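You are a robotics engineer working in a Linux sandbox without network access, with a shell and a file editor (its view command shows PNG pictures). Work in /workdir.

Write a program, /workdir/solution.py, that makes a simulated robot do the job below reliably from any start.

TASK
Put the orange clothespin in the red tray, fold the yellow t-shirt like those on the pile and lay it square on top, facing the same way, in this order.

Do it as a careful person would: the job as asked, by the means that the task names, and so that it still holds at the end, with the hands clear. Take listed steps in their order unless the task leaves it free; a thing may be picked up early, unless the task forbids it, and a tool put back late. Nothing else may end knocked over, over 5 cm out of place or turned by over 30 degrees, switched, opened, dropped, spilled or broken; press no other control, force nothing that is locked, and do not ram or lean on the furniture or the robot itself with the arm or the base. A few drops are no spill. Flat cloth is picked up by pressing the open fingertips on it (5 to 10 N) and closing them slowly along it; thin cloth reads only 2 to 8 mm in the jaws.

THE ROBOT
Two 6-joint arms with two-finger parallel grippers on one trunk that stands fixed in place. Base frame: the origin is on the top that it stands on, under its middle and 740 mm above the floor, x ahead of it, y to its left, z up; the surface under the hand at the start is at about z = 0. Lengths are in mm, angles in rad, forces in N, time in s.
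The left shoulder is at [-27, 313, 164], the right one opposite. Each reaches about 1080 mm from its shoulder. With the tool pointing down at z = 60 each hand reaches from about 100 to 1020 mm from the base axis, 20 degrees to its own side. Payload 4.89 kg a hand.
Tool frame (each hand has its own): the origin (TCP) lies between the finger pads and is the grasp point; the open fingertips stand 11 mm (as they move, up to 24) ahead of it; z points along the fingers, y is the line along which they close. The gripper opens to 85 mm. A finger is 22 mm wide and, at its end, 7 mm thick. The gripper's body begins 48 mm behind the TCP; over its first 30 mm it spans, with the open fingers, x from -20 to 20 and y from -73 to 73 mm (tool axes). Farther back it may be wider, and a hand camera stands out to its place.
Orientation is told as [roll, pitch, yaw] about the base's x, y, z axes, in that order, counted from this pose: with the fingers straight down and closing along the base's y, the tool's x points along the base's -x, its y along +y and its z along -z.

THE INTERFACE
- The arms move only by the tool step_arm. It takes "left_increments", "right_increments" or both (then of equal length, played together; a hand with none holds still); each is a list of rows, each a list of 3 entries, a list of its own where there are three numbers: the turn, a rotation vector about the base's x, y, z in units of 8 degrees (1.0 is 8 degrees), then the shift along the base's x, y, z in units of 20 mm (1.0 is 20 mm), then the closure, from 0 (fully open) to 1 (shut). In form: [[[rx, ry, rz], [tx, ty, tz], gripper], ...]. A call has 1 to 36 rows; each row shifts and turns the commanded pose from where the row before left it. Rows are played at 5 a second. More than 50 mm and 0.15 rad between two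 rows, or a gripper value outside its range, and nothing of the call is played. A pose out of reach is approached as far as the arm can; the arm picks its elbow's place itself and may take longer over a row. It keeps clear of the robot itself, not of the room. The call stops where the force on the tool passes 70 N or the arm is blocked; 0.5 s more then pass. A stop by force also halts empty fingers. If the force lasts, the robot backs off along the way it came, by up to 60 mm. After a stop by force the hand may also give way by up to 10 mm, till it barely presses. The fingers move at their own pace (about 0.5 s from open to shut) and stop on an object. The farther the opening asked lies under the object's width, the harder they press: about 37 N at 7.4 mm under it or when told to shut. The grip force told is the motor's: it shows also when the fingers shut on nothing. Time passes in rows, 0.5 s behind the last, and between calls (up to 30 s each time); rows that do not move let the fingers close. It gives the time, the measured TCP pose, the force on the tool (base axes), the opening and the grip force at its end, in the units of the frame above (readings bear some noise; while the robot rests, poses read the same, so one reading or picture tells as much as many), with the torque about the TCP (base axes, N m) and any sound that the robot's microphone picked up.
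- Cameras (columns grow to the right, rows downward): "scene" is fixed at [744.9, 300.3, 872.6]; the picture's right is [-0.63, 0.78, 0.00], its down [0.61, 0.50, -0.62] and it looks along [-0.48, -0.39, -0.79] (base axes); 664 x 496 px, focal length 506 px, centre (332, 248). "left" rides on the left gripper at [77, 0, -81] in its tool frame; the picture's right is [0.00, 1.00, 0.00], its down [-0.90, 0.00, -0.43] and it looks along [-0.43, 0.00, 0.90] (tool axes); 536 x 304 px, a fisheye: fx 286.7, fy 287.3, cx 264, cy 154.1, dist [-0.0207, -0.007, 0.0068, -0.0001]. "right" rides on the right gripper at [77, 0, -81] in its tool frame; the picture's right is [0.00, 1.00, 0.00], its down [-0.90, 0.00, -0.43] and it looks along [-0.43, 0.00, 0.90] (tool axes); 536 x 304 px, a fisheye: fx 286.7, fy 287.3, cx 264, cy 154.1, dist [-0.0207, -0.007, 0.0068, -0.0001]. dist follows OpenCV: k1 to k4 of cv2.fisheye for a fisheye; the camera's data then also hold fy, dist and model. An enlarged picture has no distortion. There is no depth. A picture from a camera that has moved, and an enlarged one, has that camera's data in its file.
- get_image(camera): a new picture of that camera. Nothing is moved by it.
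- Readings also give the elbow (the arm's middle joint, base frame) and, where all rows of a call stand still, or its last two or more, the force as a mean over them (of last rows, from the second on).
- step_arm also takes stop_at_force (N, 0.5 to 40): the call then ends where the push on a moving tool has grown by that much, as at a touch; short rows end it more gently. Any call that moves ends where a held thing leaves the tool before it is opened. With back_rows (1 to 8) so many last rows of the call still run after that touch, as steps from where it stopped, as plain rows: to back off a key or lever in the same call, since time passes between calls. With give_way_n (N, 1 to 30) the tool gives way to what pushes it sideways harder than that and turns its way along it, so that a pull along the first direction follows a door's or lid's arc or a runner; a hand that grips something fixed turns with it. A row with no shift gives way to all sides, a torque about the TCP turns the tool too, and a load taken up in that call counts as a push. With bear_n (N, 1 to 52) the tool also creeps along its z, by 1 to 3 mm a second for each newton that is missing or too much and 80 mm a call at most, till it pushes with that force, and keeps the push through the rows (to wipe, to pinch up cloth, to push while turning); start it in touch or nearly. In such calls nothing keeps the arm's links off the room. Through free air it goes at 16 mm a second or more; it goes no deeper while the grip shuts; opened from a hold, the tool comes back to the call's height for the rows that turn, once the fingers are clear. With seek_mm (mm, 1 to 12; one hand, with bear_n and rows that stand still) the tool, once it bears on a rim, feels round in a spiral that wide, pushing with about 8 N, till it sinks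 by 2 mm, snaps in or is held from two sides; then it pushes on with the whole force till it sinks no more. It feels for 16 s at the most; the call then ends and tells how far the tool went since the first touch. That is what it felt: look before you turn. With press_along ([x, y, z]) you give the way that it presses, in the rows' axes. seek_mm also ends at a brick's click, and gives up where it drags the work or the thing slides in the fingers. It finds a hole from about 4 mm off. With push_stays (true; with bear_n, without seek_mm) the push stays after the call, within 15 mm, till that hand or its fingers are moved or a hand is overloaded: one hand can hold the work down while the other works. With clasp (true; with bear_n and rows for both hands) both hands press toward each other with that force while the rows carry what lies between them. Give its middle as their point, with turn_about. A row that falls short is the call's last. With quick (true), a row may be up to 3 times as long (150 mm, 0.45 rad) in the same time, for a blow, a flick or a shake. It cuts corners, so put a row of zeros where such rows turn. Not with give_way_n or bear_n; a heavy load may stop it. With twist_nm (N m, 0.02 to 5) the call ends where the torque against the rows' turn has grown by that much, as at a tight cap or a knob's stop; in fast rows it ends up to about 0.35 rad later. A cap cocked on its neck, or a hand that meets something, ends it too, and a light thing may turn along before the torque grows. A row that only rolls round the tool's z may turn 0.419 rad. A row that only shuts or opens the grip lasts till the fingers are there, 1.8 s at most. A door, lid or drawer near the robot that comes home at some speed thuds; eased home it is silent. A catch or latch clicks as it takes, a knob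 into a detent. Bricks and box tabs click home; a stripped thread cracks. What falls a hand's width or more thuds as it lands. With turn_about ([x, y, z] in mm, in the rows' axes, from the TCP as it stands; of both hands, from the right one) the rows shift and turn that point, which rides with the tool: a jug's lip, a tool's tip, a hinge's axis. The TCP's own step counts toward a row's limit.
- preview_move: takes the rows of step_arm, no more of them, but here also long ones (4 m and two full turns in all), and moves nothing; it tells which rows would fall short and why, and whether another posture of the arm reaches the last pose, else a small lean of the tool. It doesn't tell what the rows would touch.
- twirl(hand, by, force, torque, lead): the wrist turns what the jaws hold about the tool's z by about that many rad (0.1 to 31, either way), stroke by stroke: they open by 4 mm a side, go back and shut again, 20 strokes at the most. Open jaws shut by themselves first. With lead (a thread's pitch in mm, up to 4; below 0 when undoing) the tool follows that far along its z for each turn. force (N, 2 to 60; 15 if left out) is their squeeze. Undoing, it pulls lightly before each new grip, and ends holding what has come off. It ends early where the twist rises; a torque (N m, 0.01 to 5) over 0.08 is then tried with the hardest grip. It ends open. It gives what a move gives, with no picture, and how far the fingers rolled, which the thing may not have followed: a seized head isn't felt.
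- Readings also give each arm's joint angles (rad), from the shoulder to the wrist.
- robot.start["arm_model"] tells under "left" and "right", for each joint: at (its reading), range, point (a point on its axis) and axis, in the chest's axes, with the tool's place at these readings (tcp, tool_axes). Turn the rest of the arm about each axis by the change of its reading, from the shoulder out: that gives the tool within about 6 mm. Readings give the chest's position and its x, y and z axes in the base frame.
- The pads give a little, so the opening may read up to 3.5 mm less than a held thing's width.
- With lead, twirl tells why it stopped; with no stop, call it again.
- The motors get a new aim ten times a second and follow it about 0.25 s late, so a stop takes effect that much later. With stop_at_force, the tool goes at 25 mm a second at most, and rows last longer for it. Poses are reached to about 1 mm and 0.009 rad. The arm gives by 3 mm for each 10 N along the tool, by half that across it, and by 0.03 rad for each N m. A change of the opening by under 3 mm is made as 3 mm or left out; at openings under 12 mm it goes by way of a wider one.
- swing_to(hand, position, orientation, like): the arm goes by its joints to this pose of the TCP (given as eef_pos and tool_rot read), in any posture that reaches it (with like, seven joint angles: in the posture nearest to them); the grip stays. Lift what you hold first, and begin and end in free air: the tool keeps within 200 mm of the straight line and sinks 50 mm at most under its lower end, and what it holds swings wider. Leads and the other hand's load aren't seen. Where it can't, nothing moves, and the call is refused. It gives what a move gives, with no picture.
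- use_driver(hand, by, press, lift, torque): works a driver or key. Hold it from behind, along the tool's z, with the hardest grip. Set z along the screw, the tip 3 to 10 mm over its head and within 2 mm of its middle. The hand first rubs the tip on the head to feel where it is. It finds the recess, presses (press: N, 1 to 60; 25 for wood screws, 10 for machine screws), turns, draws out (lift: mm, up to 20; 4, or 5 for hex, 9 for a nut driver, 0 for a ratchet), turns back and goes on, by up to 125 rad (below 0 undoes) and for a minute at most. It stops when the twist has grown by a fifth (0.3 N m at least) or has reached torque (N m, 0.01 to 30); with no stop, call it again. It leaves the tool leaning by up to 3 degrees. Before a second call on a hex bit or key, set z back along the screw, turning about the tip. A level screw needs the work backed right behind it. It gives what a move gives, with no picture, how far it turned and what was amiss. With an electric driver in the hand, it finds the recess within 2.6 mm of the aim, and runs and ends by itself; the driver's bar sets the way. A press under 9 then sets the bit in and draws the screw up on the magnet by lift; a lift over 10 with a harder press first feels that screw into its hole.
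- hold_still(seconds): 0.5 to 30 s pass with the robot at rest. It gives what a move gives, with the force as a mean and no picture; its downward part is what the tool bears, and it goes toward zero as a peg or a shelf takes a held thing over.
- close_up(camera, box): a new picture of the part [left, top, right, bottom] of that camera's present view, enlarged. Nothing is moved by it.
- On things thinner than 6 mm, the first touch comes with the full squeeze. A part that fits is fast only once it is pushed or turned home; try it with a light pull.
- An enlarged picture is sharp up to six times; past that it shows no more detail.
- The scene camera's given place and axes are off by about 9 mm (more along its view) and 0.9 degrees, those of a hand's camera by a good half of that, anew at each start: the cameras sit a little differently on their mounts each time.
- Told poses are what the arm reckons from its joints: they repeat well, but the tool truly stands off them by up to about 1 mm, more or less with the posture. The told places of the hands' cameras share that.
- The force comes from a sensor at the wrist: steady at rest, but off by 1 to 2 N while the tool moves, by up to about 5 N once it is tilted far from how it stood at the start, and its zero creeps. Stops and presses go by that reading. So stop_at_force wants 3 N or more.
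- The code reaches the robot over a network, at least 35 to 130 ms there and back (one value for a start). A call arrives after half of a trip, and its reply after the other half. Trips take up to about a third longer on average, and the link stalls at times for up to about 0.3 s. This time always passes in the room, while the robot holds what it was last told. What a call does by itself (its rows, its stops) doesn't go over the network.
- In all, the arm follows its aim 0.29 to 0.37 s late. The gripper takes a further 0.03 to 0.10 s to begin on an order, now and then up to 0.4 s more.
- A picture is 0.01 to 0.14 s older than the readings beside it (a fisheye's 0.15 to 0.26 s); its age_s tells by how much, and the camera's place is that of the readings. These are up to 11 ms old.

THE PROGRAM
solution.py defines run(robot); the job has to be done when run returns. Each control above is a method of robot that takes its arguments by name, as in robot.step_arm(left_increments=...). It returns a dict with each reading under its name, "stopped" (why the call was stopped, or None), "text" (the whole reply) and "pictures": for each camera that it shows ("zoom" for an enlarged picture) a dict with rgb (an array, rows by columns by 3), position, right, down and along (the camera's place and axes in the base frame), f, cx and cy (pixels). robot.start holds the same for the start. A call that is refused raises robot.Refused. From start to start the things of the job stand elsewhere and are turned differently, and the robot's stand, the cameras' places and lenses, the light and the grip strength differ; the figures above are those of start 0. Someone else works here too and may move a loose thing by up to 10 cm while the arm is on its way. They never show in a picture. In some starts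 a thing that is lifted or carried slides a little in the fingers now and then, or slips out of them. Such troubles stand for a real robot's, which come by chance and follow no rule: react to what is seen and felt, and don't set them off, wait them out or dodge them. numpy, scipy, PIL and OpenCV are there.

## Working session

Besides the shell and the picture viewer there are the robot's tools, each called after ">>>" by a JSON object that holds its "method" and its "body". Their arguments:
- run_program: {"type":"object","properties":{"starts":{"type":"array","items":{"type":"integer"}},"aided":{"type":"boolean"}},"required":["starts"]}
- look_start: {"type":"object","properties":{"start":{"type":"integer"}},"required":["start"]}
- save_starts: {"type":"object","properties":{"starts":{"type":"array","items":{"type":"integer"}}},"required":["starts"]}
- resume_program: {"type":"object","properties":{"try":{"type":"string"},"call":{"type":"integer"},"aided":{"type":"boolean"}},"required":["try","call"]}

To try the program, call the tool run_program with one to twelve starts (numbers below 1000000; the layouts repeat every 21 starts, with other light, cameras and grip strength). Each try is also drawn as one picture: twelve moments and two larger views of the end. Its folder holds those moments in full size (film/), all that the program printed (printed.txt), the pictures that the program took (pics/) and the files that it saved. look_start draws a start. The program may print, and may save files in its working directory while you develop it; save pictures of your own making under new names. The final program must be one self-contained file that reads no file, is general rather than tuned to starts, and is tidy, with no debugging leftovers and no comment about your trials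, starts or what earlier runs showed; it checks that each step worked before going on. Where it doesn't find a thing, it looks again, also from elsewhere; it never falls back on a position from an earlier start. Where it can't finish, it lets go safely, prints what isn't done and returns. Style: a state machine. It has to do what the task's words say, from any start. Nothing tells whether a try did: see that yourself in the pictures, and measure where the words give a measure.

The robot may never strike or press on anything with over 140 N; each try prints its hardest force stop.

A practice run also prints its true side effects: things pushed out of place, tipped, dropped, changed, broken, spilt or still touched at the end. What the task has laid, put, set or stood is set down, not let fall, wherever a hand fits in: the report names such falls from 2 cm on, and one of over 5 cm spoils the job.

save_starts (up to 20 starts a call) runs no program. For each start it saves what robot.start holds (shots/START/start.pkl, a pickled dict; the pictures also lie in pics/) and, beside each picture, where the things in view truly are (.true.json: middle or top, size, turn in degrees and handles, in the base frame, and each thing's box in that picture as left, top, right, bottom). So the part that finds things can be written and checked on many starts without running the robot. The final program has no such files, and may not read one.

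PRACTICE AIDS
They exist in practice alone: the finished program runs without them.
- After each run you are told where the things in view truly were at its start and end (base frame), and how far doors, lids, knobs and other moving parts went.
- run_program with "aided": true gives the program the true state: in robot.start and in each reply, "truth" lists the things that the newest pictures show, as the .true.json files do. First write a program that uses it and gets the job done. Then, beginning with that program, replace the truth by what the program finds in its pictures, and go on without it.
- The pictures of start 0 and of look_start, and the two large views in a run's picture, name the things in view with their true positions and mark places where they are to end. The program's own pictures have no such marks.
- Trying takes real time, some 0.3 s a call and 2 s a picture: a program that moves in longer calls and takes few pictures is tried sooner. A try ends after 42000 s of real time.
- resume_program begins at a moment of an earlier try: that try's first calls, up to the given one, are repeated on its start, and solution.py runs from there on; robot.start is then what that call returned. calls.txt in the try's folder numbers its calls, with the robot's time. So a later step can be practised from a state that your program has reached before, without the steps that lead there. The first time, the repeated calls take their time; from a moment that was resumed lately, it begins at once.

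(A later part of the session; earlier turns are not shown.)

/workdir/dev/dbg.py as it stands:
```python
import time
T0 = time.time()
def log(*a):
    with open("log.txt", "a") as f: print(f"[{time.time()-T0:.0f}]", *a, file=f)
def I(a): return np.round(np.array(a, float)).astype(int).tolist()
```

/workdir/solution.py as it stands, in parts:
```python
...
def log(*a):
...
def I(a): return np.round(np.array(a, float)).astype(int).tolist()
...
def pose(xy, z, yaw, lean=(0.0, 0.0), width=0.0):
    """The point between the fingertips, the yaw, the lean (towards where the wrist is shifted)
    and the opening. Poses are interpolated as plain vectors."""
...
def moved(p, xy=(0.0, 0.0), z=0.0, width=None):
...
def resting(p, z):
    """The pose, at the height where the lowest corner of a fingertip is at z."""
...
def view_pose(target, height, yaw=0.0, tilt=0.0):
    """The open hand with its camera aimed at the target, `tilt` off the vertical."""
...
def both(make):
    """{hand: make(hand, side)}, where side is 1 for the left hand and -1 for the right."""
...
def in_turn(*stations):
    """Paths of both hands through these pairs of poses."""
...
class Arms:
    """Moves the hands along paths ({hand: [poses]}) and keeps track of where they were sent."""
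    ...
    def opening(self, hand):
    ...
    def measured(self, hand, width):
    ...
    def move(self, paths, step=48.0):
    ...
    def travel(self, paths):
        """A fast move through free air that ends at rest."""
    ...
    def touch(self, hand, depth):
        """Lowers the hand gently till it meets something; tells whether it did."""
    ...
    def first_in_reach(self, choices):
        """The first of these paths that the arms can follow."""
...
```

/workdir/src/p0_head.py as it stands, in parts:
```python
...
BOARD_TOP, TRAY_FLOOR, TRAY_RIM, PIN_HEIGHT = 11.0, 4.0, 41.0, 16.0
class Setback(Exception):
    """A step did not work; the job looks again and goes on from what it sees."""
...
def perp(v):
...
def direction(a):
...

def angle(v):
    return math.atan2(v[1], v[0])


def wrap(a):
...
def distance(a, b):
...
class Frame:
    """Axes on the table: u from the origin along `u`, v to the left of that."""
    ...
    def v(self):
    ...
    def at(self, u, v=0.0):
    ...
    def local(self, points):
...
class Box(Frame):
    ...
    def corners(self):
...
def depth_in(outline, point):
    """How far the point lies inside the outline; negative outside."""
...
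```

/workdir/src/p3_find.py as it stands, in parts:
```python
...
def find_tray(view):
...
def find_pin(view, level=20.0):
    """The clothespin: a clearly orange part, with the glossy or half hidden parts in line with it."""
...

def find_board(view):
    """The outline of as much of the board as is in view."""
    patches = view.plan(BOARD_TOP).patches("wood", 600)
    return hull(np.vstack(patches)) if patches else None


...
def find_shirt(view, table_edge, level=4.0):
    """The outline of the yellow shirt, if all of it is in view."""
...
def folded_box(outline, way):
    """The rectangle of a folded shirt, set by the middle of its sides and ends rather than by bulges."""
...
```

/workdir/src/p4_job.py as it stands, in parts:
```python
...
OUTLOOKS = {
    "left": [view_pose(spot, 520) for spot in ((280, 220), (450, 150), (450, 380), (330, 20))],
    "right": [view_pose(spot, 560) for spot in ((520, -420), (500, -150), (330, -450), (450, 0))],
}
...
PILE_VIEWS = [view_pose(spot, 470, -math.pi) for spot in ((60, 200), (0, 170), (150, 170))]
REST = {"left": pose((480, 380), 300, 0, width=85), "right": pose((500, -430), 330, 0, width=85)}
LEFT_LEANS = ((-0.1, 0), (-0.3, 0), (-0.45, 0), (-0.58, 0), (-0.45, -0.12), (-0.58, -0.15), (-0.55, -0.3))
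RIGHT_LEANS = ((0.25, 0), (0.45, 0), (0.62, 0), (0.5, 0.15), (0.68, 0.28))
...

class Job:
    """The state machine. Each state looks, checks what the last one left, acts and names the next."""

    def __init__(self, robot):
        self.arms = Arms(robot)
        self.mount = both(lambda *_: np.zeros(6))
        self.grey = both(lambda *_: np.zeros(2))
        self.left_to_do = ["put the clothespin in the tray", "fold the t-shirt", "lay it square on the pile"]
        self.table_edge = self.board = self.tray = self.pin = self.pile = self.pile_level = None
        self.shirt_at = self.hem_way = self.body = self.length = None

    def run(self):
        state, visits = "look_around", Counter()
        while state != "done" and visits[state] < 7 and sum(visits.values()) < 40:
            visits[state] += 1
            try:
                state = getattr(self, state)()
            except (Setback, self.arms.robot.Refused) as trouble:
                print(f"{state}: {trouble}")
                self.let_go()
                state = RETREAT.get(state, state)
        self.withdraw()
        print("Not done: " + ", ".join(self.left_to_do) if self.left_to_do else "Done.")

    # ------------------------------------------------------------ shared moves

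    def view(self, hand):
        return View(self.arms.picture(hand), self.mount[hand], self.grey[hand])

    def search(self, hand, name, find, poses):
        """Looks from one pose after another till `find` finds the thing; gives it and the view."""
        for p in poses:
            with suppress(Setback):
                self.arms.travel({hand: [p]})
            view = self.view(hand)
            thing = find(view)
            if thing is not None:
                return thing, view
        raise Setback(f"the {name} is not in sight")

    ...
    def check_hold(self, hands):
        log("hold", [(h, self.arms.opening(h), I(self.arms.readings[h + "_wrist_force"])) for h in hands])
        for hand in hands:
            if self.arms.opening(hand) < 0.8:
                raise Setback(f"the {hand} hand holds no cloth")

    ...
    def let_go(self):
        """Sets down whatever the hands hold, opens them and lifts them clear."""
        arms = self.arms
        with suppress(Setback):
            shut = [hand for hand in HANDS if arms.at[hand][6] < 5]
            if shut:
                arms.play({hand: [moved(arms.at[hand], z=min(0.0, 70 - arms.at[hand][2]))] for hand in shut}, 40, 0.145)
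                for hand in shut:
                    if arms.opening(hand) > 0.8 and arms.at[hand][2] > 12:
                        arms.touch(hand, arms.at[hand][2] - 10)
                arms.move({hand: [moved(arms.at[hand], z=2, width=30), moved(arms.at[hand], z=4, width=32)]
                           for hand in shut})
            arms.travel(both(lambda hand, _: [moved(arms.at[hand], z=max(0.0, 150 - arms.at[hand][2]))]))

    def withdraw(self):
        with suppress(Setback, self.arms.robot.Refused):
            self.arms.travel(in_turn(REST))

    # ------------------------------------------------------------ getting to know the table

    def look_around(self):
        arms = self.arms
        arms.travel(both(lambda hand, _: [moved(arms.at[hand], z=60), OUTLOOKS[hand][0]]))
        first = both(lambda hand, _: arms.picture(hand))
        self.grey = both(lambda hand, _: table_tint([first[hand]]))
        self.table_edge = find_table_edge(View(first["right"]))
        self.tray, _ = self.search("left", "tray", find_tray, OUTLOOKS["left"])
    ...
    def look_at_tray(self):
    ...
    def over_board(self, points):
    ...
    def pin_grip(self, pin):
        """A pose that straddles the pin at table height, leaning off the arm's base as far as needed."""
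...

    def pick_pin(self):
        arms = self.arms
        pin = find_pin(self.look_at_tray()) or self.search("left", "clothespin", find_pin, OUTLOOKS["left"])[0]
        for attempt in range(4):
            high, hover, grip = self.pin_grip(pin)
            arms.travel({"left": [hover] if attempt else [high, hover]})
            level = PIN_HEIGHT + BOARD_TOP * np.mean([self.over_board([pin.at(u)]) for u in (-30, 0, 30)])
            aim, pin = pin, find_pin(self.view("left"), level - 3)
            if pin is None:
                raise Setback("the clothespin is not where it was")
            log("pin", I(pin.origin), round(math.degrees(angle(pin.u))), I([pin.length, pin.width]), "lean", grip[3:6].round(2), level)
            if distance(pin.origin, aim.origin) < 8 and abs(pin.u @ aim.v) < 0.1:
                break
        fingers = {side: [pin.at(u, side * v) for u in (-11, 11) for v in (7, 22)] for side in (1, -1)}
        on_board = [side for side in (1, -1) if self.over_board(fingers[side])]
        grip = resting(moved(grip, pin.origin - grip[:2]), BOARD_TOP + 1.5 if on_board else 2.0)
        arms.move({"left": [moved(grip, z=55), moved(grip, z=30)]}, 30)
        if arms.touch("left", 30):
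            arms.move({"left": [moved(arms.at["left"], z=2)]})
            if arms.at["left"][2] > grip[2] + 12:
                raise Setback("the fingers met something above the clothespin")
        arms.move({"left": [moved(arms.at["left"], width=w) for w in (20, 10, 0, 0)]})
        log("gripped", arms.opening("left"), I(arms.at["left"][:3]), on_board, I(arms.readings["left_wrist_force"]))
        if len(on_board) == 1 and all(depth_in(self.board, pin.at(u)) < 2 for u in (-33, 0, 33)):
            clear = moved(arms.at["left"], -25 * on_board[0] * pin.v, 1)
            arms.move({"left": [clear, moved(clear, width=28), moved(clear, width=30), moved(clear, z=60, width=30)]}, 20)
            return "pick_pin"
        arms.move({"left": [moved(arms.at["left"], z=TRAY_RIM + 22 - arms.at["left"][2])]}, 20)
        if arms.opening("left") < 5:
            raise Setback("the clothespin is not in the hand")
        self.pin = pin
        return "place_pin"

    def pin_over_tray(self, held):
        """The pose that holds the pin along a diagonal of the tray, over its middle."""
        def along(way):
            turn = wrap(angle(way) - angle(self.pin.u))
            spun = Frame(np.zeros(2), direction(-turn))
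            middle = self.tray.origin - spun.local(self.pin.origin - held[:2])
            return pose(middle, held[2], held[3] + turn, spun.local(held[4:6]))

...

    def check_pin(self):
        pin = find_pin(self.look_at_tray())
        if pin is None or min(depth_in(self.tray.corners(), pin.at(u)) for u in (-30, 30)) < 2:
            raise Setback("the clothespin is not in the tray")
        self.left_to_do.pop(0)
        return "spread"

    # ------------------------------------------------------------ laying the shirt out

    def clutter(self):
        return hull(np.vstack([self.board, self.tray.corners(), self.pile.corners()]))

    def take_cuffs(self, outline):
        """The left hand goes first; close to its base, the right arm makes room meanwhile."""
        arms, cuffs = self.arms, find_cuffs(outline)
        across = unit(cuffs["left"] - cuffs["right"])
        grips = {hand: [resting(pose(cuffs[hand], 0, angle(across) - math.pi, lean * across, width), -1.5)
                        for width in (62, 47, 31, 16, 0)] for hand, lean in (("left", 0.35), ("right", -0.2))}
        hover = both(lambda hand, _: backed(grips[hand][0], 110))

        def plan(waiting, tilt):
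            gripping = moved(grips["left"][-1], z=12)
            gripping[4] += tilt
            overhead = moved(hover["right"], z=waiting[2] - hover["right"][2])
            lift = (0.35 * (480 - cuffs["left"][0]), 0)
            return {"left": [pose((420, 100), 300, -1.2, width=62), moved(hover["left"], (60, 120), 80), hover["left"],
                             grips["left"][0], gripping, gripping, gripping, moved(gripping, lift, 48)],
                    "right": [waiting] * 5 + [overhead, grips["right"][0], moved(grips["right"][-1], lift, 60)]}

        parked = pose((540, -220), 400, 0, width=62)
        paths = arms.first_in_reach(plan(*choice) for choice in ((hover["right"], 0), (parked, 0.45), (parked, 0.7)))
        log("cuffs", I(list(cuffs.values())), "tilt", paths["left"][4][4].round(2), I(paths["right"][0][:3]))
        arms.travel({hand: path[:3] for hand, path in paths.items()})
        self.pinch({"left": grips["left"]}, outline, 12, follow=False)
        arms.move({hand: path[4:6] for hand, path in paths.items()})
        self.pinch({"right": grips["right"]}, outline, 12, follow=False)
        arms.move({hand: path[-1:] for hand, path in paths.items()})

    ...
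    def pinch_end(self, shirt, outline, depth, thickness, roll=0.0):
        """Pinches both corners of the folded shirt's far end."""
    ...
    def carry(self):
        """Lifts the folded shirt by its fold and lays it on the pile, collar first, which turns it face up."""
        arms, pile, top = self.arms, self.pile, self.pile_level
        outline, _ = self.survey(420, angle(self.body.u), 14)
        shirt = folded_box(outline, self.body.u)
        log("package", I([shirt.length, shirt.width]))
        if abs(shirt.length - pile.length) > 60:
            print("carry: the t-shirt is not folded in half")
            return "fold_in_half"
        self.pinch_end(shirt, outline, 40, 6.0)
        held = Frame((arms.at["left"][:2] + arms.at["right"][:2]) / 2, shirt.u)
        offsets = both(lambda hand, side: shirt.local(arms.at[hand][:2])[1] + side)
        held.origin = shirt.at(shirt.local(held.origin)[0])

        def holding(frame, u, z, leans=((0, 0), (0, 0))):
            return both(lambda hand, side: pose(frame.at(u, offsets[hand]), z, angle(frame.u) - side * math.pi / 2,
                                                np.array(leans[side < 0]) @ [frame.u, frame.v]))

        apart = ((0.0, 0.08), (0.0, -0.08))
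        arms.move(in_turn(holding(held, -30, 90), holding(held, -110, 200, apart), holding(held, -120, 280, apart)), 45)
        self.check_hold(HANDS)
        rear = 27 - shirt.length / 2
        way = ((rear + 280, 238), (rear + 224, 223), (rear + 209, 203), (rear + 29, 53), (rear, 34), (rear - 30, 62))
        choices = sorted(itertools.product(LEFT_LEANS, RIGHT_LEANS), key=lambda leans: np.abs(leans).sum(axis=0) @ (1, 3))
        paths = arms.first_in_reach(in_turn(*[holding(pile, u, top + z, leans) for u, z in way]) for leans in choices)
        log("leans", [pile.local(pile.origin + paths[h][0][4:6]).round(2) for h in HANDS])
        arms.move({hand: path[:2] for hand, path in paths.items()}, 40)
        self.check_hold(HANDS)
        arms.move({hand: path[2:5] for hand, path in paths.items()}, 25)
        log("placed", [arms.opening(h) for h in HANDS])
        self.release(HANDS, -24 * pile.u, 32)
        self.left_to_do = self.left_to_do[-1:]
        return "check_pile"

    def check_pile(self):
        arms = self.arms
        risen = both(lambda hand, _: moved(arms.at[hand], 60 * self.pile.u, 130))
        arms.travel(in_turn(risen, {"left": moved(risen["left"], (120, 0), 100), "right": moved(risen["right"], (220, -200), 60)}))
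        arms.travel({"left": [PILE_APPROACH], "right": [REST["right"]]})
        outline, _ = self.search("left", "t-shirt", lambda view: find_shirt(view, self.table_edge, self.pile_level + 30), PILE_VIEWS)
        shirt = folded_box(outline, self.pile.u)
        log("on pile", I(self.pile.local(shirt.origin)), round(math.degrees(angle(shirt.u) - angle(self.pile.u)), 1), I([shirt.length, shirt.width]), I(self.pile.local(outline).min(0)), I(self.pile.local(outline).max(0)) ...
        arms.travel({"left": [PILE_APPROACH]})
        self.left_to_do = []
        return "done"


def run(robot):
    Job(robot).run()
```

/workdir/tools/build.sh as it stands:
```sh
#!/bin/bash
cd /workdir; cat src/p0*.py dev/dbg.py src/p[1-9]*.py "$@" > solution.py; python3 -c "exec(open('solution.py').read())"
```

View /workdir/view/a.png

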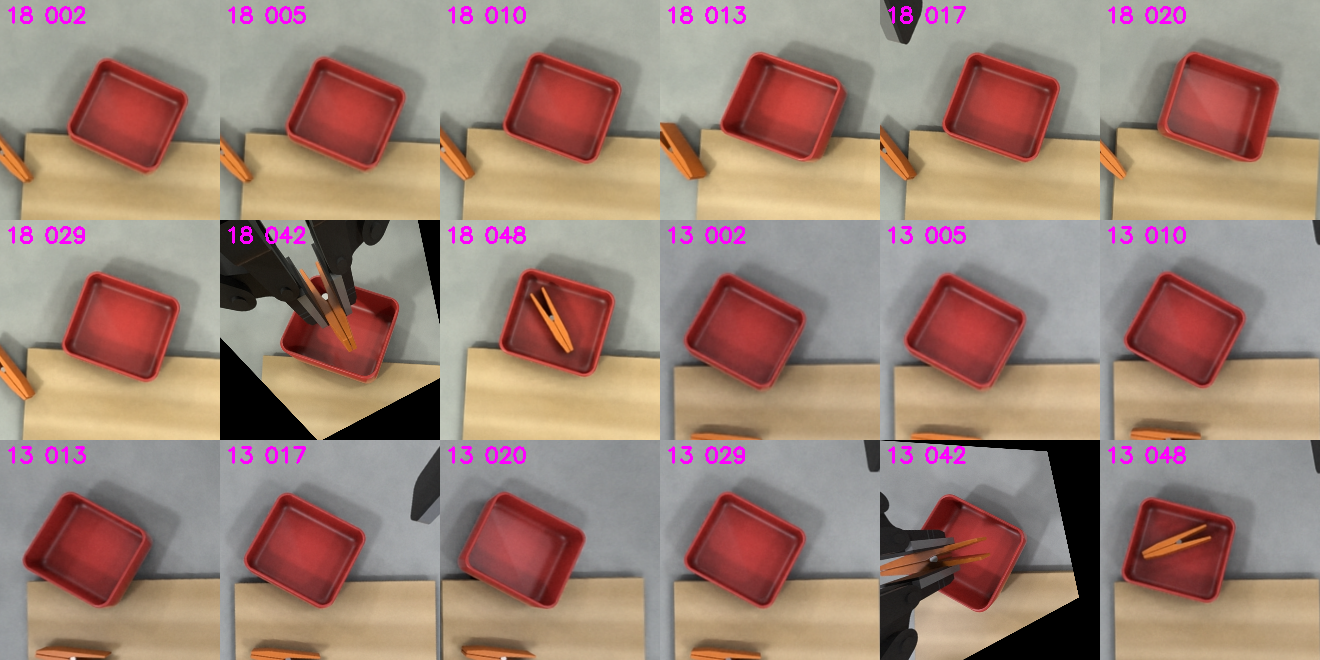

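```bash
cd /workdir && cp -r src dev/src_016 && python3 - <<'E'
import re
p='src/p0_head.py';s=open(p).read()
s=s.replace('''def angle(v):''','''def turned(v, a):
    return v[0] * direction(a) + v[1] * perp(direction(a))


def angle(v):''')
open(p,'w').write(s)

p='src/p4_job.py';s=open(p).read()
def rep(a,b):
    global s
    assert s.count(a)==1,(s.count(a),a)
    s=s.replace(a,b)
def between(a,b,new):
    global s
    i=s.index(a);j=s.index(b,i);s=s[:i]+new+s[j:]
between('LEFT_LEANS =','class Job','''LEFT_LEANS = ((-0.45, -0.3), (-0.55, -0.3), (-0.5, -0.4))
RIGHT_LEANS = ((0.25, 0), (0.45, 0), (0.62, 0), (0.5, 0.15), (0.68, 0.28))
STEPS = ("put the clothespin in the tray", "fold the t-shirt", "lay it square on the pile")


''')
between('        self.left_to_do = [','    # ------------------------------------------------------------ shared','''        self.done = [False] * len(STEPS)
        self.table_edge = self.board = self.tray = self.pile = self.pile_level = None
        self.pin = self.pin_hang = None
        self.shirt_at = self.hem_way = self.body = self.length = None

    def run(self):
        state, visits = "look_around", Counter()
        while state != "end" and visits[state] < 7 and sum(visits.values()) < 40:
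            visits[state] += 1
            try:
                state = getattr(self, state)()
            except (Setback, self.arms.robot.Refused) as trouble:
                print(f"{state}: {trouble}")
                log("SETBACK", state, trouble)
                self.let_go()
                state = "check_pin" if state == "place_pin" else state
        self.let_go()
        left = [step for step, done in zip(STEPS, self.done) if not done]
        print("Not done: " + ", ".join(left) if left else "Done.")

''')
between('    def withdraw','    # ------------------------------------------------------------ getting','')
between('    def pick_pin','    # ------------------------------------------------------------ laying the shirt','''    def pick_pin(self):
        arms = self.arms
        pin = find_pin(self.look_at_tray()) or self.search("left", "clothespin", find_pin, OUTLOOKS["left"])[0]
        for attempt in range(4):
            high, hover, grip = self.pin_grip(pin)
            arms.travel({"left": [hover] if attempt else [high, hover]})
            ground = [BOARD_TOP * self.over_board([pin.at(u)]) for u in (-30, 0, 30)]
            aim, pin = pin, find_pin(self.view("left"), np.mean(ground) + PIN_HEIGHT - 3)
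            if pin is None:
                raise Setback("the clothespin is not where it was")
            log("pin", I(pin.origin), round(math.degrees(angle(pin.u))), I([pin.length, pin.width]), "lean", grip[3:6].round(2), ground)
            if distance(pin.origin, aim.origin) < 8 and abs(pin.u @ aim.v) < 0.1:
                break
        fingers = {side: [pin.at(u, side * v) for u in (-11, 11) for v in (7, 22)] for side in (1, -1)}
        on_board = [side for side in (1, -1) if self.over_board(fingers[side])]
        grip = resting(moved(grip, pin.origin - grip[:2]), BOARD_TOP + 1.5 if on_board else 2.0)
        arms.move({"left": [moved(grip, z=55), moved(grip, z=30)]}, 30)
        if arms.touch("left", 30):
            arms.move({"left": [moved(arms.at["left"], z=2)]})
            if arms.at["left"][2] > grip[2] + 12:
                raise Setback("the fingers met something above the clothespin")
        down = arms.at["left"]
        arms.move({"left": [moved(down, width=w) for w in (20, 10, 0, 0)]})
        log("gripped", arms.opening("left"), I(arms.at["left"][:3]), on_board, I(arms.readings["left_wrist_force"]))
        if len(on_board) == 1 and all(depth_in(self.board, pin.at(u)) < 2 for u in (-33, 0, 33)):
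            arms.move({"left": [moved(down, -25 * on_board[0] * pin.v, 1, 0)]}, 20)
            self.open_and_rise()
            return "pick_pin"
        self.pin, self.pin_hang = pin, down[2] - min(ground)
        arms.move({"left": [moved(down, z=TRAY_RIM + 16 - min(ground), width=0)]}, 20)
        if arms.opening("left") < 5:
            raise Setback("the clothespin is not in the hand")
        return "place_pin"

    def open_and_rise(self):
        down = self.arms.at["left"]
        self.arms.move({"left": [moved(down, width=w) for w in (20, 26, 26)] + [moved(down, z=70, width=26)]}, 25)

    def bring_over_tray(self):
        """Brings the held pin over the middle of the tray, along one of its diagonals."""
        held, pin, tray = self.arms.at["left"], self.pin, self.tray

        def spun(turn):
            spot = tray.origin - turned(pin.origin - held[:2], turn)
            return pose(spot, held[2], held[3] + turn, turned(held[4:6], turn))

        turns = [wrap(angle(a * tray.u + b * tray.v) - angle(pin.u)) for a in (1, -1) for b in (0.85, -0.85)]
        choices = ({"left": [p, moved(p, z=-45)]} for p in map(spun, sorted(turns, key=abs)))
        goal = self.arms.first_in_reach(choices)["left"][0]
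        self.arms.move({"left": [goal] * 3}, 30)
        self.pin = Frame(tray.origin, turned(pin.u, goal[3] - held[3]))
        return goal

    def place_pin(self):
        arms = self.arms
        above = self.bring_over_tray()
        view = self.view("left")
        if arms.opening("left") < 5:
            raise Setback("the clothespin slipped out")
        pin, tray = find_pin(view, above[2] + 10), find_tray(view)
        log("over tray", I(above[:3]), pin and (I(pin.origin), I([pin.length, pin.width])), tray and (I(tray.origin), I([tray.length, tray.width])), I(self.tray.origin), arms.opening("left"))
        if pin is not None:
            self.pin.origin = pin.origin
        if tray is None:
            ahead = direction(above[3])
            higher = [pose(above[:2] + 40 * ahead, 200, above[3], 0.3 * ahead)]
            tray, _ = self.search("left", "tray", find_tray, higher + [moved(p, width=0) for p in OUTLOOKS["left"]])
            arms.move({"left": [moved(above, z=60), above]})
        self.tray = tray
        if distance(self.pin.origin, tray.origin) > 7:
            return "place_pin"
        floor = TRAY_FLOOR + BOARD_TOP * self.over_board(tray.corners())
        seat = floor + self.pin_hang + 2
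        if arms.touch("left", above[2] - seat) and arms.at["left"][2] > seat + 15:
            print("place_pin: the clothespin met the rim")
            arms.move({"left": [above]}, 20)
            return "place_pin"
        log("set down", I(arms.at["left"][:3]), round(seat), I(arms.readings["left_wrist_force"]), arms.opening("left"))
        self.open_and_rise()
        return "check_pin"

    def check_pin(self):
        self.done[0] = pin_lies_in(self.look_at_tray(), self.tray)
        return "spread" if self.done[0] else "pick_pin"

''')
between('        def plan(waiting, tilt):','        log("cuffs"','''        def plan(waiting, tilt, pull):
            holding = moved(grips["left"][-1], pull * direction(0.4), 12)
            holding[4] += tilt
            overhead = moved(hover["right"], z=waiting[2] - hover["right"][2])
            lift = (0.35 * (480 - cuffs["left"][0]), 0)
            return {"left": [pose((420, 100), 300, -1.2, width=62), moved(hover["left"], (60, 120), 80), hover["left"],
                             grips["left"][0], holding, holding, holding, moved(holding, lift, 48)],
                    "right": [waiting] * 5 + [overhead, grips["right"][0], moved(grips["right"][-1], lift, 60)]}

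        parked = pose((540, -220), 400, 0, width=62)
        choices = [(hover["right"], 0, 0)] + [(parked, 0.45, pull) for pull in (0, 35, 70, 105, 140)]
        paths = arms.first_in_reach(plan(*choice) for choice in choices)
''')
rep('''"tilt", paths["left"][4][4].round(2), I(paths["right"][0][:3]))''','''"holding", paths["left"][4].round(2), I(paths["right"][0][:3]))''')
rep('rear = 27 - shirt.length / 2','rear = 38 - shirt.length / 2')
rep('''        self.left_to_do = self.left_to_do[-1:]
''','')
rep('''        self.pinch_end(shirt, outline, 40, 6.0)
''','''        self.done[1] = True
        self.pinch_end(shirt, outline, 40, 6.0)
''')
between('    def check_pile','def run(robot)','''    def check_pile(self):
        """The left arm stays turned away from here on: facing ahead, its shoulder overhangs the pile."""
        arms, pile = self.arms, self.pile
        risen = both(lambda hand, _: moved(arms.at[hand], z=max(0.0, 220 - arms.at[hand][2])))
        with suppress(Setback):
            arms.travel(in_turn(risen, {"left": risen["left"], "right": moved(risen["right"], (200, -120), 40)}))
        tray_views = [view_pose(self.tray.origin, 450, math.pi / 2, tilt) for tilt in (0.3, 0.1)]
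        self.tray, view = self.search("right", "tray", find_tray, tray_views)
        self.done[0] = pin_lies_in(view, self.tray)
        arms.travel({"right": [REST["right"]]})
        level = self.pile_level + 32
        outline, _ = self.search("left", "t-shirt", lambda view: find_shirt(view, self.table_edge, level), PILE_VIEWS)
        shirt = folded_box(outline, pile.u)
        log("on pile", I(pile.local(shirt.origin)), round(math.degrees(angle(shirt.u) - angle(pile.u)), 1), I([shirt.length, shirt.width]), I(pile.local(outline).min(0)), I(pile.local(outline).max(0)))
        self.done[1] = max(abs(shirt.length - pile.length), abs(shirt.width - pile.width)) < TOLERANCE
        self.done[2] = np.abs(pile.local(shirt.corners()) - pile.local(pile.corners())).max() < TOLERANCE
        return "end"


''')
rep('STEPS = (','TOLERANCE = 25.0\nSTEPS = (')
rep('''            arms.travel(both(lambda hand, _: [moved(arms.at[hand], z=max(0.0, 150 - arms.at[hand][2]))]))''','''            arms.travel(both(lambda hand, _: [moved(arms.at[hand], z=max(0.0, 150 - arms.at[hand][2]))]))''')
rep('''        with suppress(Setback):
            shut =''','''        with suppress(Setback, arms.robot.Refused):
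            shut =''')
rep('''I(self.arms.readings[h + "_wrist_force"])) for h in hands])''','''I(self.arms.readings[h + "_wrist_force"]), (self.arms.measured(h, self.arms.at[h][6]) - self.arms.at[h])[:6].round(2).tolist()) for h in hands])''')
open(p,'w').write(s)

p='src/p3_find.py';s=open(p).read()
rep('def find_board','''def pin_lies_in(view, tray):
    pin = find_pin(view)
    return pin is not None and min(depth_in(tray.corners(), pin.at(u)) for u in (-30, 30)) > 2


def find_board''')
open(p,'w').write(s)
E
cat > dev/stop_cuffs.py <<'E'


class Stop(Exception): pass
_first = Arms.first_in_reach
def _logged(self, choices):
    pm = self.robot.preview_move
    class R:
        def preview_move(_, **k):
            r = pm(**k); log("   preview", len(list(k.values())[0]), r["text"][:260].replace("\n", " ")); return r
    real, self.robot = self.robot, R()
    try: return _first(self, choices)
    finally: self.robot = real
Arms.first_in_reach = _logged
def _pinch(self, *a, **k): raise Stop
Job.pinch = _pinch
def run(robot):
    with suppress(Stop): Job(robot).run()
E
tools/build.sh dev/stop_cuffs.py && sed -i 's/sum(visits.values()) < 40/sum(visits.values()) < 12/' solution.py
```

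```text
(no output)
```

>>> {"method": "run_program", "body": {"starts": [6,13,100,101,102,103,104,105,106,107,108,109]}}

```text
start 6: the program ran to its end; ended at 65 s after 57 calls; force stops 0; side effects: none; picture: runs/017_start6/film.png
truly, at the start (base frame, mm): orange clothespin middle [181.0, 339.0, 17.0], turned -129.0 degrees; red tray inside top [198.0, 221.0, 15.0], turned 27.0 degrees; yellow t-shirt middle [284.0, -415.0, 28.0], its own corners (two of the hem, then the upper outer ends) [[221.0, -398.0, 2.0], [251.0, -485.0, 2.0], [281.0, -512.0, 1.0], [239.0, -333.0, 1.0]], the middle of its top edge [384.0, -434.0, 2.0], 20% lying open
truly, at the end (base frame, mm): orange clothespin middle [199.0, 223.0, 23.0], turned -99.0 degrees; red tray inside top [198.0, 221.0, 15.0], turned 27.0 degrees; yellow t-shirt middle [284.0, -415.0, 28.0], its own corners (two of the hem, then the upper outer ends) [[221.0, -398.0, 2.0], [251.0, -485.0, 2.0], [281.0, -512.0, 1.0], [239.0, -333.0, 1.0]], the middle of its top edge [384.0, -434.0, 2.0], 20% lying open

start 13: the program ran to its end; ended at 63 s after 44 calls; force stops 0; side effects: none; picture: runs/017_start13/film.png
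truly, at the start (base frame, mm): orange clothespin middle [257.0, 260.0, 19.0], turned 172.0 degrees; red tray inside top [368.0, 240.0, 11.0], turned 62.0 degrees; yellow t-shirt middle [474.0, -429.0, 28.0], its own corners (two of the hem, then the upper outer ends) [[413.0, -406.0, 2.0], [434.0, -495.0, 2.0], [462.0, -525.0, 1.0], [438.0, -343.0, 1.0]], the middle of its top edge [572.0, -458.0, 2.0], 20% lying open; red tray middle [369.0, 240.0, 22.0], turned 62.0 degrees
truly, at the end (base frame, mm): orange clothespin middle [380.0, 259.0, 18.0], turned -144.0 degrees; red tray inside top [369.0, 249.0, 11.0], turned 77.0 degrees; yellow t-shirt middle [474.0, -429.0, 28.0], its own corners (two of the hem, then the upper outer ends) [[413.0, -406.0, 2.0], [434.0, -495.0, 2.0], [462.0, -525.0, 1.0], [438.0, -343.0, 1.0]], the middle of its top edge [572.0, -458.0, 2.0], 20% lying open

start 100: the program ran to its end; ended at 62 s after 48 calls; force stops 0; side effects: none; picture: runs/017_start100/film.png
truly, at the start (base frame, mm): orange clothespin middle [276.0, 321.0, 15.0], turned 161.0 degrees; red tray inside top [283.0, 139.0, 15.0], turned -94.0 degrees; yellow t-shirt middle [480.0, -428.0, 28.0], its own corners (two of the hem, then the upper outer ends) [[427.0, -390.0, 2.0], [424.0, -481.0, 2.0], [444.0, -517.0, 1.0], [466.0, -335.0, 1.0]], the middle of its top edge [567.0, -481.0, 2.0], 20% lying open; red tray middle [283.0, 139.0, 26.0], turned -94.0 degrees
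truly, at the end (base frame, mm): orange clothespin middle [283.0, 134.0, 23.0], turned 137.0 degrees; red tray inside top [283.0, 139.0, 15.0], turned -94.0 degrees; yellow t-shirt middle [480.0, -428.0, 28.0], its own corners (two of the hem, then the upper outer ends) [[427.0, -390.0, 2.0], [424.0, -481.0, 2.0], [444.0, -517.0, 1.0], [466.0, -335.0, 1.0]], the middle of its top edge [567.0, -481.0, 2.0], 20% lying open

start 101: the program ran to its end; ended at 63 s after 44 calls; force stops 0; side effects: none; picture: runs/017_start101/film.png
truly, at the start (base frame, mm): orange clothespin middle [301.0, 363.0, 8.0], turned -174.0 degrees; red tray inside top [339.0, 190.0, 15.0], turned 85.0 degrees; yellow t-shirt middle [502.0, -462.0, 28.0], its own corners (two of the hem, then the upper outer ends) [[437.0, -458.0, 2.0], [483.0, -537.0, 2.0], [519.0, -557.0, 1.0], [442.0, -391.0, 1.0]], the middle of its top edge [604.0, -461.0, 2.0], 20% lying open; canning lid middle [480.0, 680.0, 211.0], turned -10.0 degrees; canning lid middle [380.0, 680.0, 211.0], turned -10.0 degrees; empty can middle [565.0, 670.0, 161.0], turned 10.0 degrees; new apple sauce jar middle [480.0, 680.0, 157.0], turned -10.0 degrees; new plum jam jar middle [380.0, 680.0, 157.0], turned -10.0 degrees; empty can middle [640.0, 670.0, 161.0], turned -30.0 degrees; empty can middle [640.0, 755.0, 161.0], turned 50.0 degrees; jar sealer pump middle [235.0, 800.0, 256.0], slid to -0.0 (shut 0.0, open 40.0)
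truly, at the end (base frame, mm): orange clothespin middle [339.0, 190.0, 23.0], turned -144.0 degrees; red tray inside top [339.0, 190.0, 15.0], turned 85.0 degrees; yellow t-shirt middle [502.0, -462.0, 28.0], its own corners (two of the hem, then the upper outer ends) [[437.0, -458.0, 2.0], [483.0, -537.0, 2.0], [519.0, -557.0, 1.0], [442.0, -391.0, 1.0]], the middle of its top edge [604.0, -461.0, 2.0], 20% lying open
truly, parts that move: jar sealer pump slides from 0 (shut) to 40 (open) mm: -0 at the start, -0 to -0 on the way, -0 at the end

start 102: the program ran to its end; ended at 59 s after 44 calls; force stops 0; side effects: none; picture: runs/017_start102/film.png
truly, at the start (base frame, mm): orange clothespin middle [326.0, 321.0, 15.0], turned -46.0 degrees; red tray inside top [359.0, 193.0, 13.0], turned 63.0 degrees; yellow t-shirt middle [431.0, -464.0, 28.0], its own corners (two of the hem, then the upper outer ends) [[381.0, -423.0, 2.0], [372.0, -514.0, 2.0], [389.0, -551.0, 1.0], [424.0, -371.0, 1.0]], the middle of its top edge [515.0, -523.0, 2.0], 20% lying open; red tray middle [361.0, 193.0, 24.0], turned 63.0 degrees
truly, at the end (base frame, mm): orange clothespin middle [392.0, 215.0, 17.0], turned -62.0 degrees; red tray inside top [380.0, 210.0, 11.0], turned 78.0 degrees; yellow t-shirt middle [431.0, -464.0, 28.0], its own corners (two of the hem, then the upper outer ends) [[381.0, -423.0, 2.0], [372.0, -514.0, 2.0], [389.0, -551.0, 1.0], [424.0, -371.0, 1.0]], the middle of its top edge [515.0, -523.0, 2.0], 20% lying open

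start 103: the program ran to its end; ended at 61 s after 44 calls; force stops 0; side effects: none; picture: runs/017_start103/film.png
truly, at the start (base frame, mm): orange clothespin middle [340.0, 323.0, 8.0], turned -137.0 degrees; red tray inside top [263.0, 141.0, 15.0], turned -98.0 degrees; yellow t-shirt middle [458.0, -550.0, 28.0], its own corners (two of the hem, then the upper outer ends) [[400.0, -520.0, 2.0], [410.0, -611.0, 2.0], [435.0, -644.0, 1.0], [432.0, -460.0, 1.0]], the middle of its top edge [552.0, -590.0, 2.0], 21% lying open; red tray middle [263.0, 141.0, 26.0], turned -98.0 degrees
truly, at the end (base frame, mm): orange clothespin middle [263.0, 141.0, 23.0], turned -148.0 degrees; red tray inside top [263.0, 141.0, 15.0], turned -98.0 degrees; yellow t-shirt middle [458.0, -550.0, 28.0], its own corners (two of the hem, then the upper outer ends) [[400.0, -520.0, 2.0], [410.0, -611.0, 2.0], [435.0, -644.0, 1.0], [432.0, -460.0, 1.0]], the middle of its top edge [552.0, -590.0, 2.0], 21% lying open

start 104: the program ran to its end; ended at 59 s after 47 calls; force stops 0; side effects: none; picture: runs/017_start104/film.png
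truly, at the start (base frame, mm): orange clothespin middle [270.0, 338.0, 16.0], turned 43.0 degrees; red tray inside top [328.0, 223.0, 15.0], turned 81.0 degrees; yellow t-shirt middle [448.0, -484.0, 28.0], its own corners (two of the hem, then the upper outer ends) [[383.0, -490.0, 2.0], [441.0, -561.0, 2.0], [479.0, -575.0, 1.0], [377.0, -423.0, 1.0]], the middle of its top edge [549.0, -467.0, 2.0], 20% lying open; red tray middle [328.0, 223.0, 26.0], turned 81.0 degrees
truly, at the end (base frame, mm): orange clothespin middle [329.0, 226.0, 23.0], turned 33.0 degrees; red tray inside top [328.0, 223.0, 15.0], turned 81.0 degrees; yellow t-shirt middle [448.0, -484.0, 28.0], its own corners (two of the hem, then the upper outer ends) [[383.0, -490.0, 2.0], [441.0, -561.0, 2.0], [479.0, -575.0, 1.0], [377.0, -423.0, 1.0]], the middle of its top edge [549.0, -467.0, 2.0], 20% lying open

start 105: the program ran to its end; ended at 59 s after 44 calls; force stops 0; side effects: none; picture: runs/017_start105/film.png
truly, at the start (base frame, mm): orange clothespin middle [370.0, 253.0, 8.0], turned 159.0 degrees; red tray inside top [288.0, 155.0, 15.0], turned -90.0 degrees; yellow t-shirt middle [424.0, -478.0, 28.0], its own corners (two of the hem, then the upper outer ends) [[373.0, -437.0, 2.0], [365.0, -528.0, 2.0], [383.0, -566.0, 1.0], [416.0, -385.0, 1.0]], the middle of its top edge [508.0, -537.0, 2.0], 20% lying open; red tray middle [288.0, 155.0, 26.0], turned -90.0 degrees
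truly, at the end (base frame, mm): orange clothespin middle [288.0, 155.0, 23.0], turned 138.0 degrees; red tray inside top [288.0, 155.0, 15.0], turned -90.0 degrees; yellow t-shirt middle [424.0, -478.0, 28.0], its own corners (two of the hem, then the upper outer ends) [[373.0, -437.0, 2.0], [365.0, -528.0, 2.0], [383.0, -566.0, 1.0], [416.0, -385.0, 1.0]], the middle of its top edge [508.0, -537.0, 2.0], 20% lying open

start 106: the program ran to its end; ended at 58 s after 44 calls; force stops 0; side effects: none; picture: runs/017_start106/film.png
truly, at the start (base frame, mm): orange clothespin middle [332.0, 258.0, 19.0], turned -35.0 degrees; red tray inside top [286.0, 151.0, 15.0], turned -89.0 degrees; yellow t-shirt middle [506.0, -483.0, 28.0], its own corners (two of the hem, then the upper outer ends) [[441.0, -474.0, 2.0], [481.0, -557.0, 2.0], [515.0, -579.0, 1.0], [451.0, -408.0, 1.0]], the middle of its top edge [607.0, -490.0, 2.0], 21% lying open; red tray middle [286.0, 151.0, 26.0], turned -89.0 degrees
truly, at the end (base frame, mm): orange clothespin middle [285.0, 153.0, 23.0], turned -38.0 degrees; red tray inside top [286.0, 151.0, 15.0], turned -89.0 degrees; yellow t-shirt middle [506.0, -483.0, 28.0], its own corners (two of the hem, then the upper outer ends) [[441.0, -474.0, 2.0], [481.0, -557.0, 2.0], [515.0, -579.0, 1.0], [451.0, -408.0, 1.0]], the middle of its top edge [607.0, -490.0, 2.0], 21% lying open

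start 107: the program ran to its end; ended at 60 s after 44 calls; force stops 0; side effects: none; picture: runs/017_start107/film.png
truly, at the start (base frame, mm): orange clothespin middle [293.0, 303.0, 19.0], turned -105.0 degrees; red tray inside top [263.0, 149.0, 15.0], turned -96.0 degrees; yellow t-shirt middle [445.0, -511.0, 28.0], its own corners (two of the hem, then the upper outer ends) [[391.0, -473.0, 2.0], [389.0, -565.0, 2.0], [409.0, -601.0, 1.0], [431.0, -419.0, 1.0]], the middle of its top edge [532.0, -563.0, 2.0], 21% lying open
truly, at the end (base frame, mm): orange clothespin middle [263.0, 148.0, 23.0], turned -146.0 degrees; red tray inside top [263.0, 149.0, 15.0], turned -96.0 degrees; yellow t-shirt middle [445.0, -511.0, 28.0], its own corners (two of the hem, then the upper outer ends) [[391.0, -473.0, 2.0], [389.0, -565.0, 2.0], [409.0, -601.0, 1.0], [431.0, -419.0, 1.0]], the middle of its top edge [532.0, -563.0, 2.0], 21% lying open

start 108: the program ran to its end; ended at 62 s after 46 calls; force stops 0; side effects: none; picture: runs/017_start108/film.png
truly, at the start (base frame, mm): orange clothespin middle [280.0, 365.0, 8.0], turned 152.0 degrees; red tray inside top [318.0, 188.0, 15.0], turned 160.0 degrees; yellow t-shirt middle [496.0, -462.0, 28.0], its own corners (two of the hem, then the upper outer ends) [[431.0, -450.0, 2.0], [467.0, -534.0, 2.0], [500.0, -559.0, 1.0], [444.0, -384.0, 1.0]], the middle of its top edge [597.0, -473.0, 2.0], 20% lying open; canning lid middle [480.0, 680.0, 211.0], turned -10.0 degrees; empty can middle [565.0, 670.0, 161.0], turned 10.0 degrees; canning lid middle [380.0, 680.0, 211.0], turned -10.0 degrees; new apple sauce jar middle [480.0, 680.0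, 157.0], turned -10.0 degrees; empty can middle [640.0, 670.0, 161.0], turned -30.0 degrees; empty can middle [640.0, 755.0, 161.0], turned 50.0 degrees; new plum jam jar middle [380.0, 680.0, 157.0], turned -10.0 degrees; jar sealer head middle [120.0, 771.0, 287.0], slid to 0.2 (shut 0.0, open 36.0); jar sealer middle [165.0, 780.0, 230.0], turned 0.0 degrees
truly, at the end (base frame, mm): orange clothespin middle [318.0, 187.0, 23.0], turned 111.0 degrees; red tray inside top [318.0, 188.0, 15.0], turned 160.0 degrees; yellow t-shirt middle [496.0, -462.0, 28.0], its own corners (two of the hem, then the upper outer ends) [[431.0, -450.0, 2.0], [467.0, -534.0, 2.0], [500.0, -559.0, 1.0], [444.0, -384.0, 1.0]], the middle of its top edge [597.0, -473.0, 2.0], 20% lying open
truly, parts that move: jar sealer head slides from 0 (shut) to 36 (open) mm: 0.2 at the start, 0.2 to 0.2 on the way, 0.2 at the end

start 109: the program ran to its end; ended at 146 s after 150 calls; force stops 0; side effects: none; picture: runs/017_start109/film.png
truly, at the start (base frame, mm): orange clothespin middle [188.0, 341.0, 8.0], turned 80.0 degrees; red tray inside top [218.0, 191.0, 15.0], turned 100.0 degrees; yellow t-shirt middle [334.0, -436.0, 28.0], its own corners (two of the hem, then the upper outer ends) [[274.0, -409.0, 2.0], [289.0, -500.0, 2.0], [315.0, -531.0, 1.0], [303.0, -348.0, 1.0]], the middle of its top edge [429.0, -472.0, 2.0], 21% lying open; empty can middle [540.0, 670.0, 161.0], turned -30.0 degrees; empty can middle [465.0, 670.0, 161.0], turned 10.0 degrees; canning lid middle [380.0, 680.0, 211.0], turned -10.0 degrees; empty can middle [540.0, 755.0, 161.0], turned 50.0 degrees; new apple sauce jar middle [380.0, 680.0, 157.0], turned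 -10.0 degrees; canning lid middle [280.0, 680.0, 211.0], turned -10.0 degrees; new plum jam jar middle [280.0, 680.0, 157.0], turned -10.0 degrees
truly, at the end (base frame, mm): orange clothespin middle [188.0, 341.0, 8.0], turned 80.0 degrees; red tray inside top [218.0, 191.0, 15.0], turned 100.0 degrees; yellow t-shirt middle [334.0, -436.0, 28.0], its own corners (two of the hem, then the upper outer ends) [[274.0, -409.0, 2.0], [289.0, -500.0, 2.0], [315.0, -531.0, 1.0], [303.0, -348.0, 1.0]], the middle of its top edge [429.0, -472.0, 2.0], 21% lying open; red tray middle [218.0, 191.0, 26.0], turned 100.0 degrees; laundry board middle [60.0, 205.0, 6.0], turned -90.0 degrees; folded blue t-shirt middle [5.0, 202.0, 42.0], turned -89.0 degrees; folded green t-shirt middle [3.0, 205.0, 21.0], turned -91.0 degrees; canning lid middle [280.0, 680.0, 211.0], turned -10.0 degrees; new plum jam jar middle [280.0, 680.0, 157.0], turned -10.0 degrees; canning lid middle [380.0, 680.0, 211.0], turned -10.0 degrees; new apple sauce jar middle [380.0, 680.0, 157.0], turned -10.0 degrees; empty can middle [465.0, 670.0, 161.0], turned 10.0 degrees
pick_pin: the clothespin is not in the hand
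pick_pin: the clothespin is not in the hand
pick_pin: the clothespin is not in the hand
pick_pin: the clothespin is not in the hand
pick_pin: a move was cut short (out of reach)
pick_pin: the clothespin is not in the hand
pick_pin: the clothespin is not in the hand
Not done: put the clothespin in the tray, fold the t-shirt, lay it square on the pile
```

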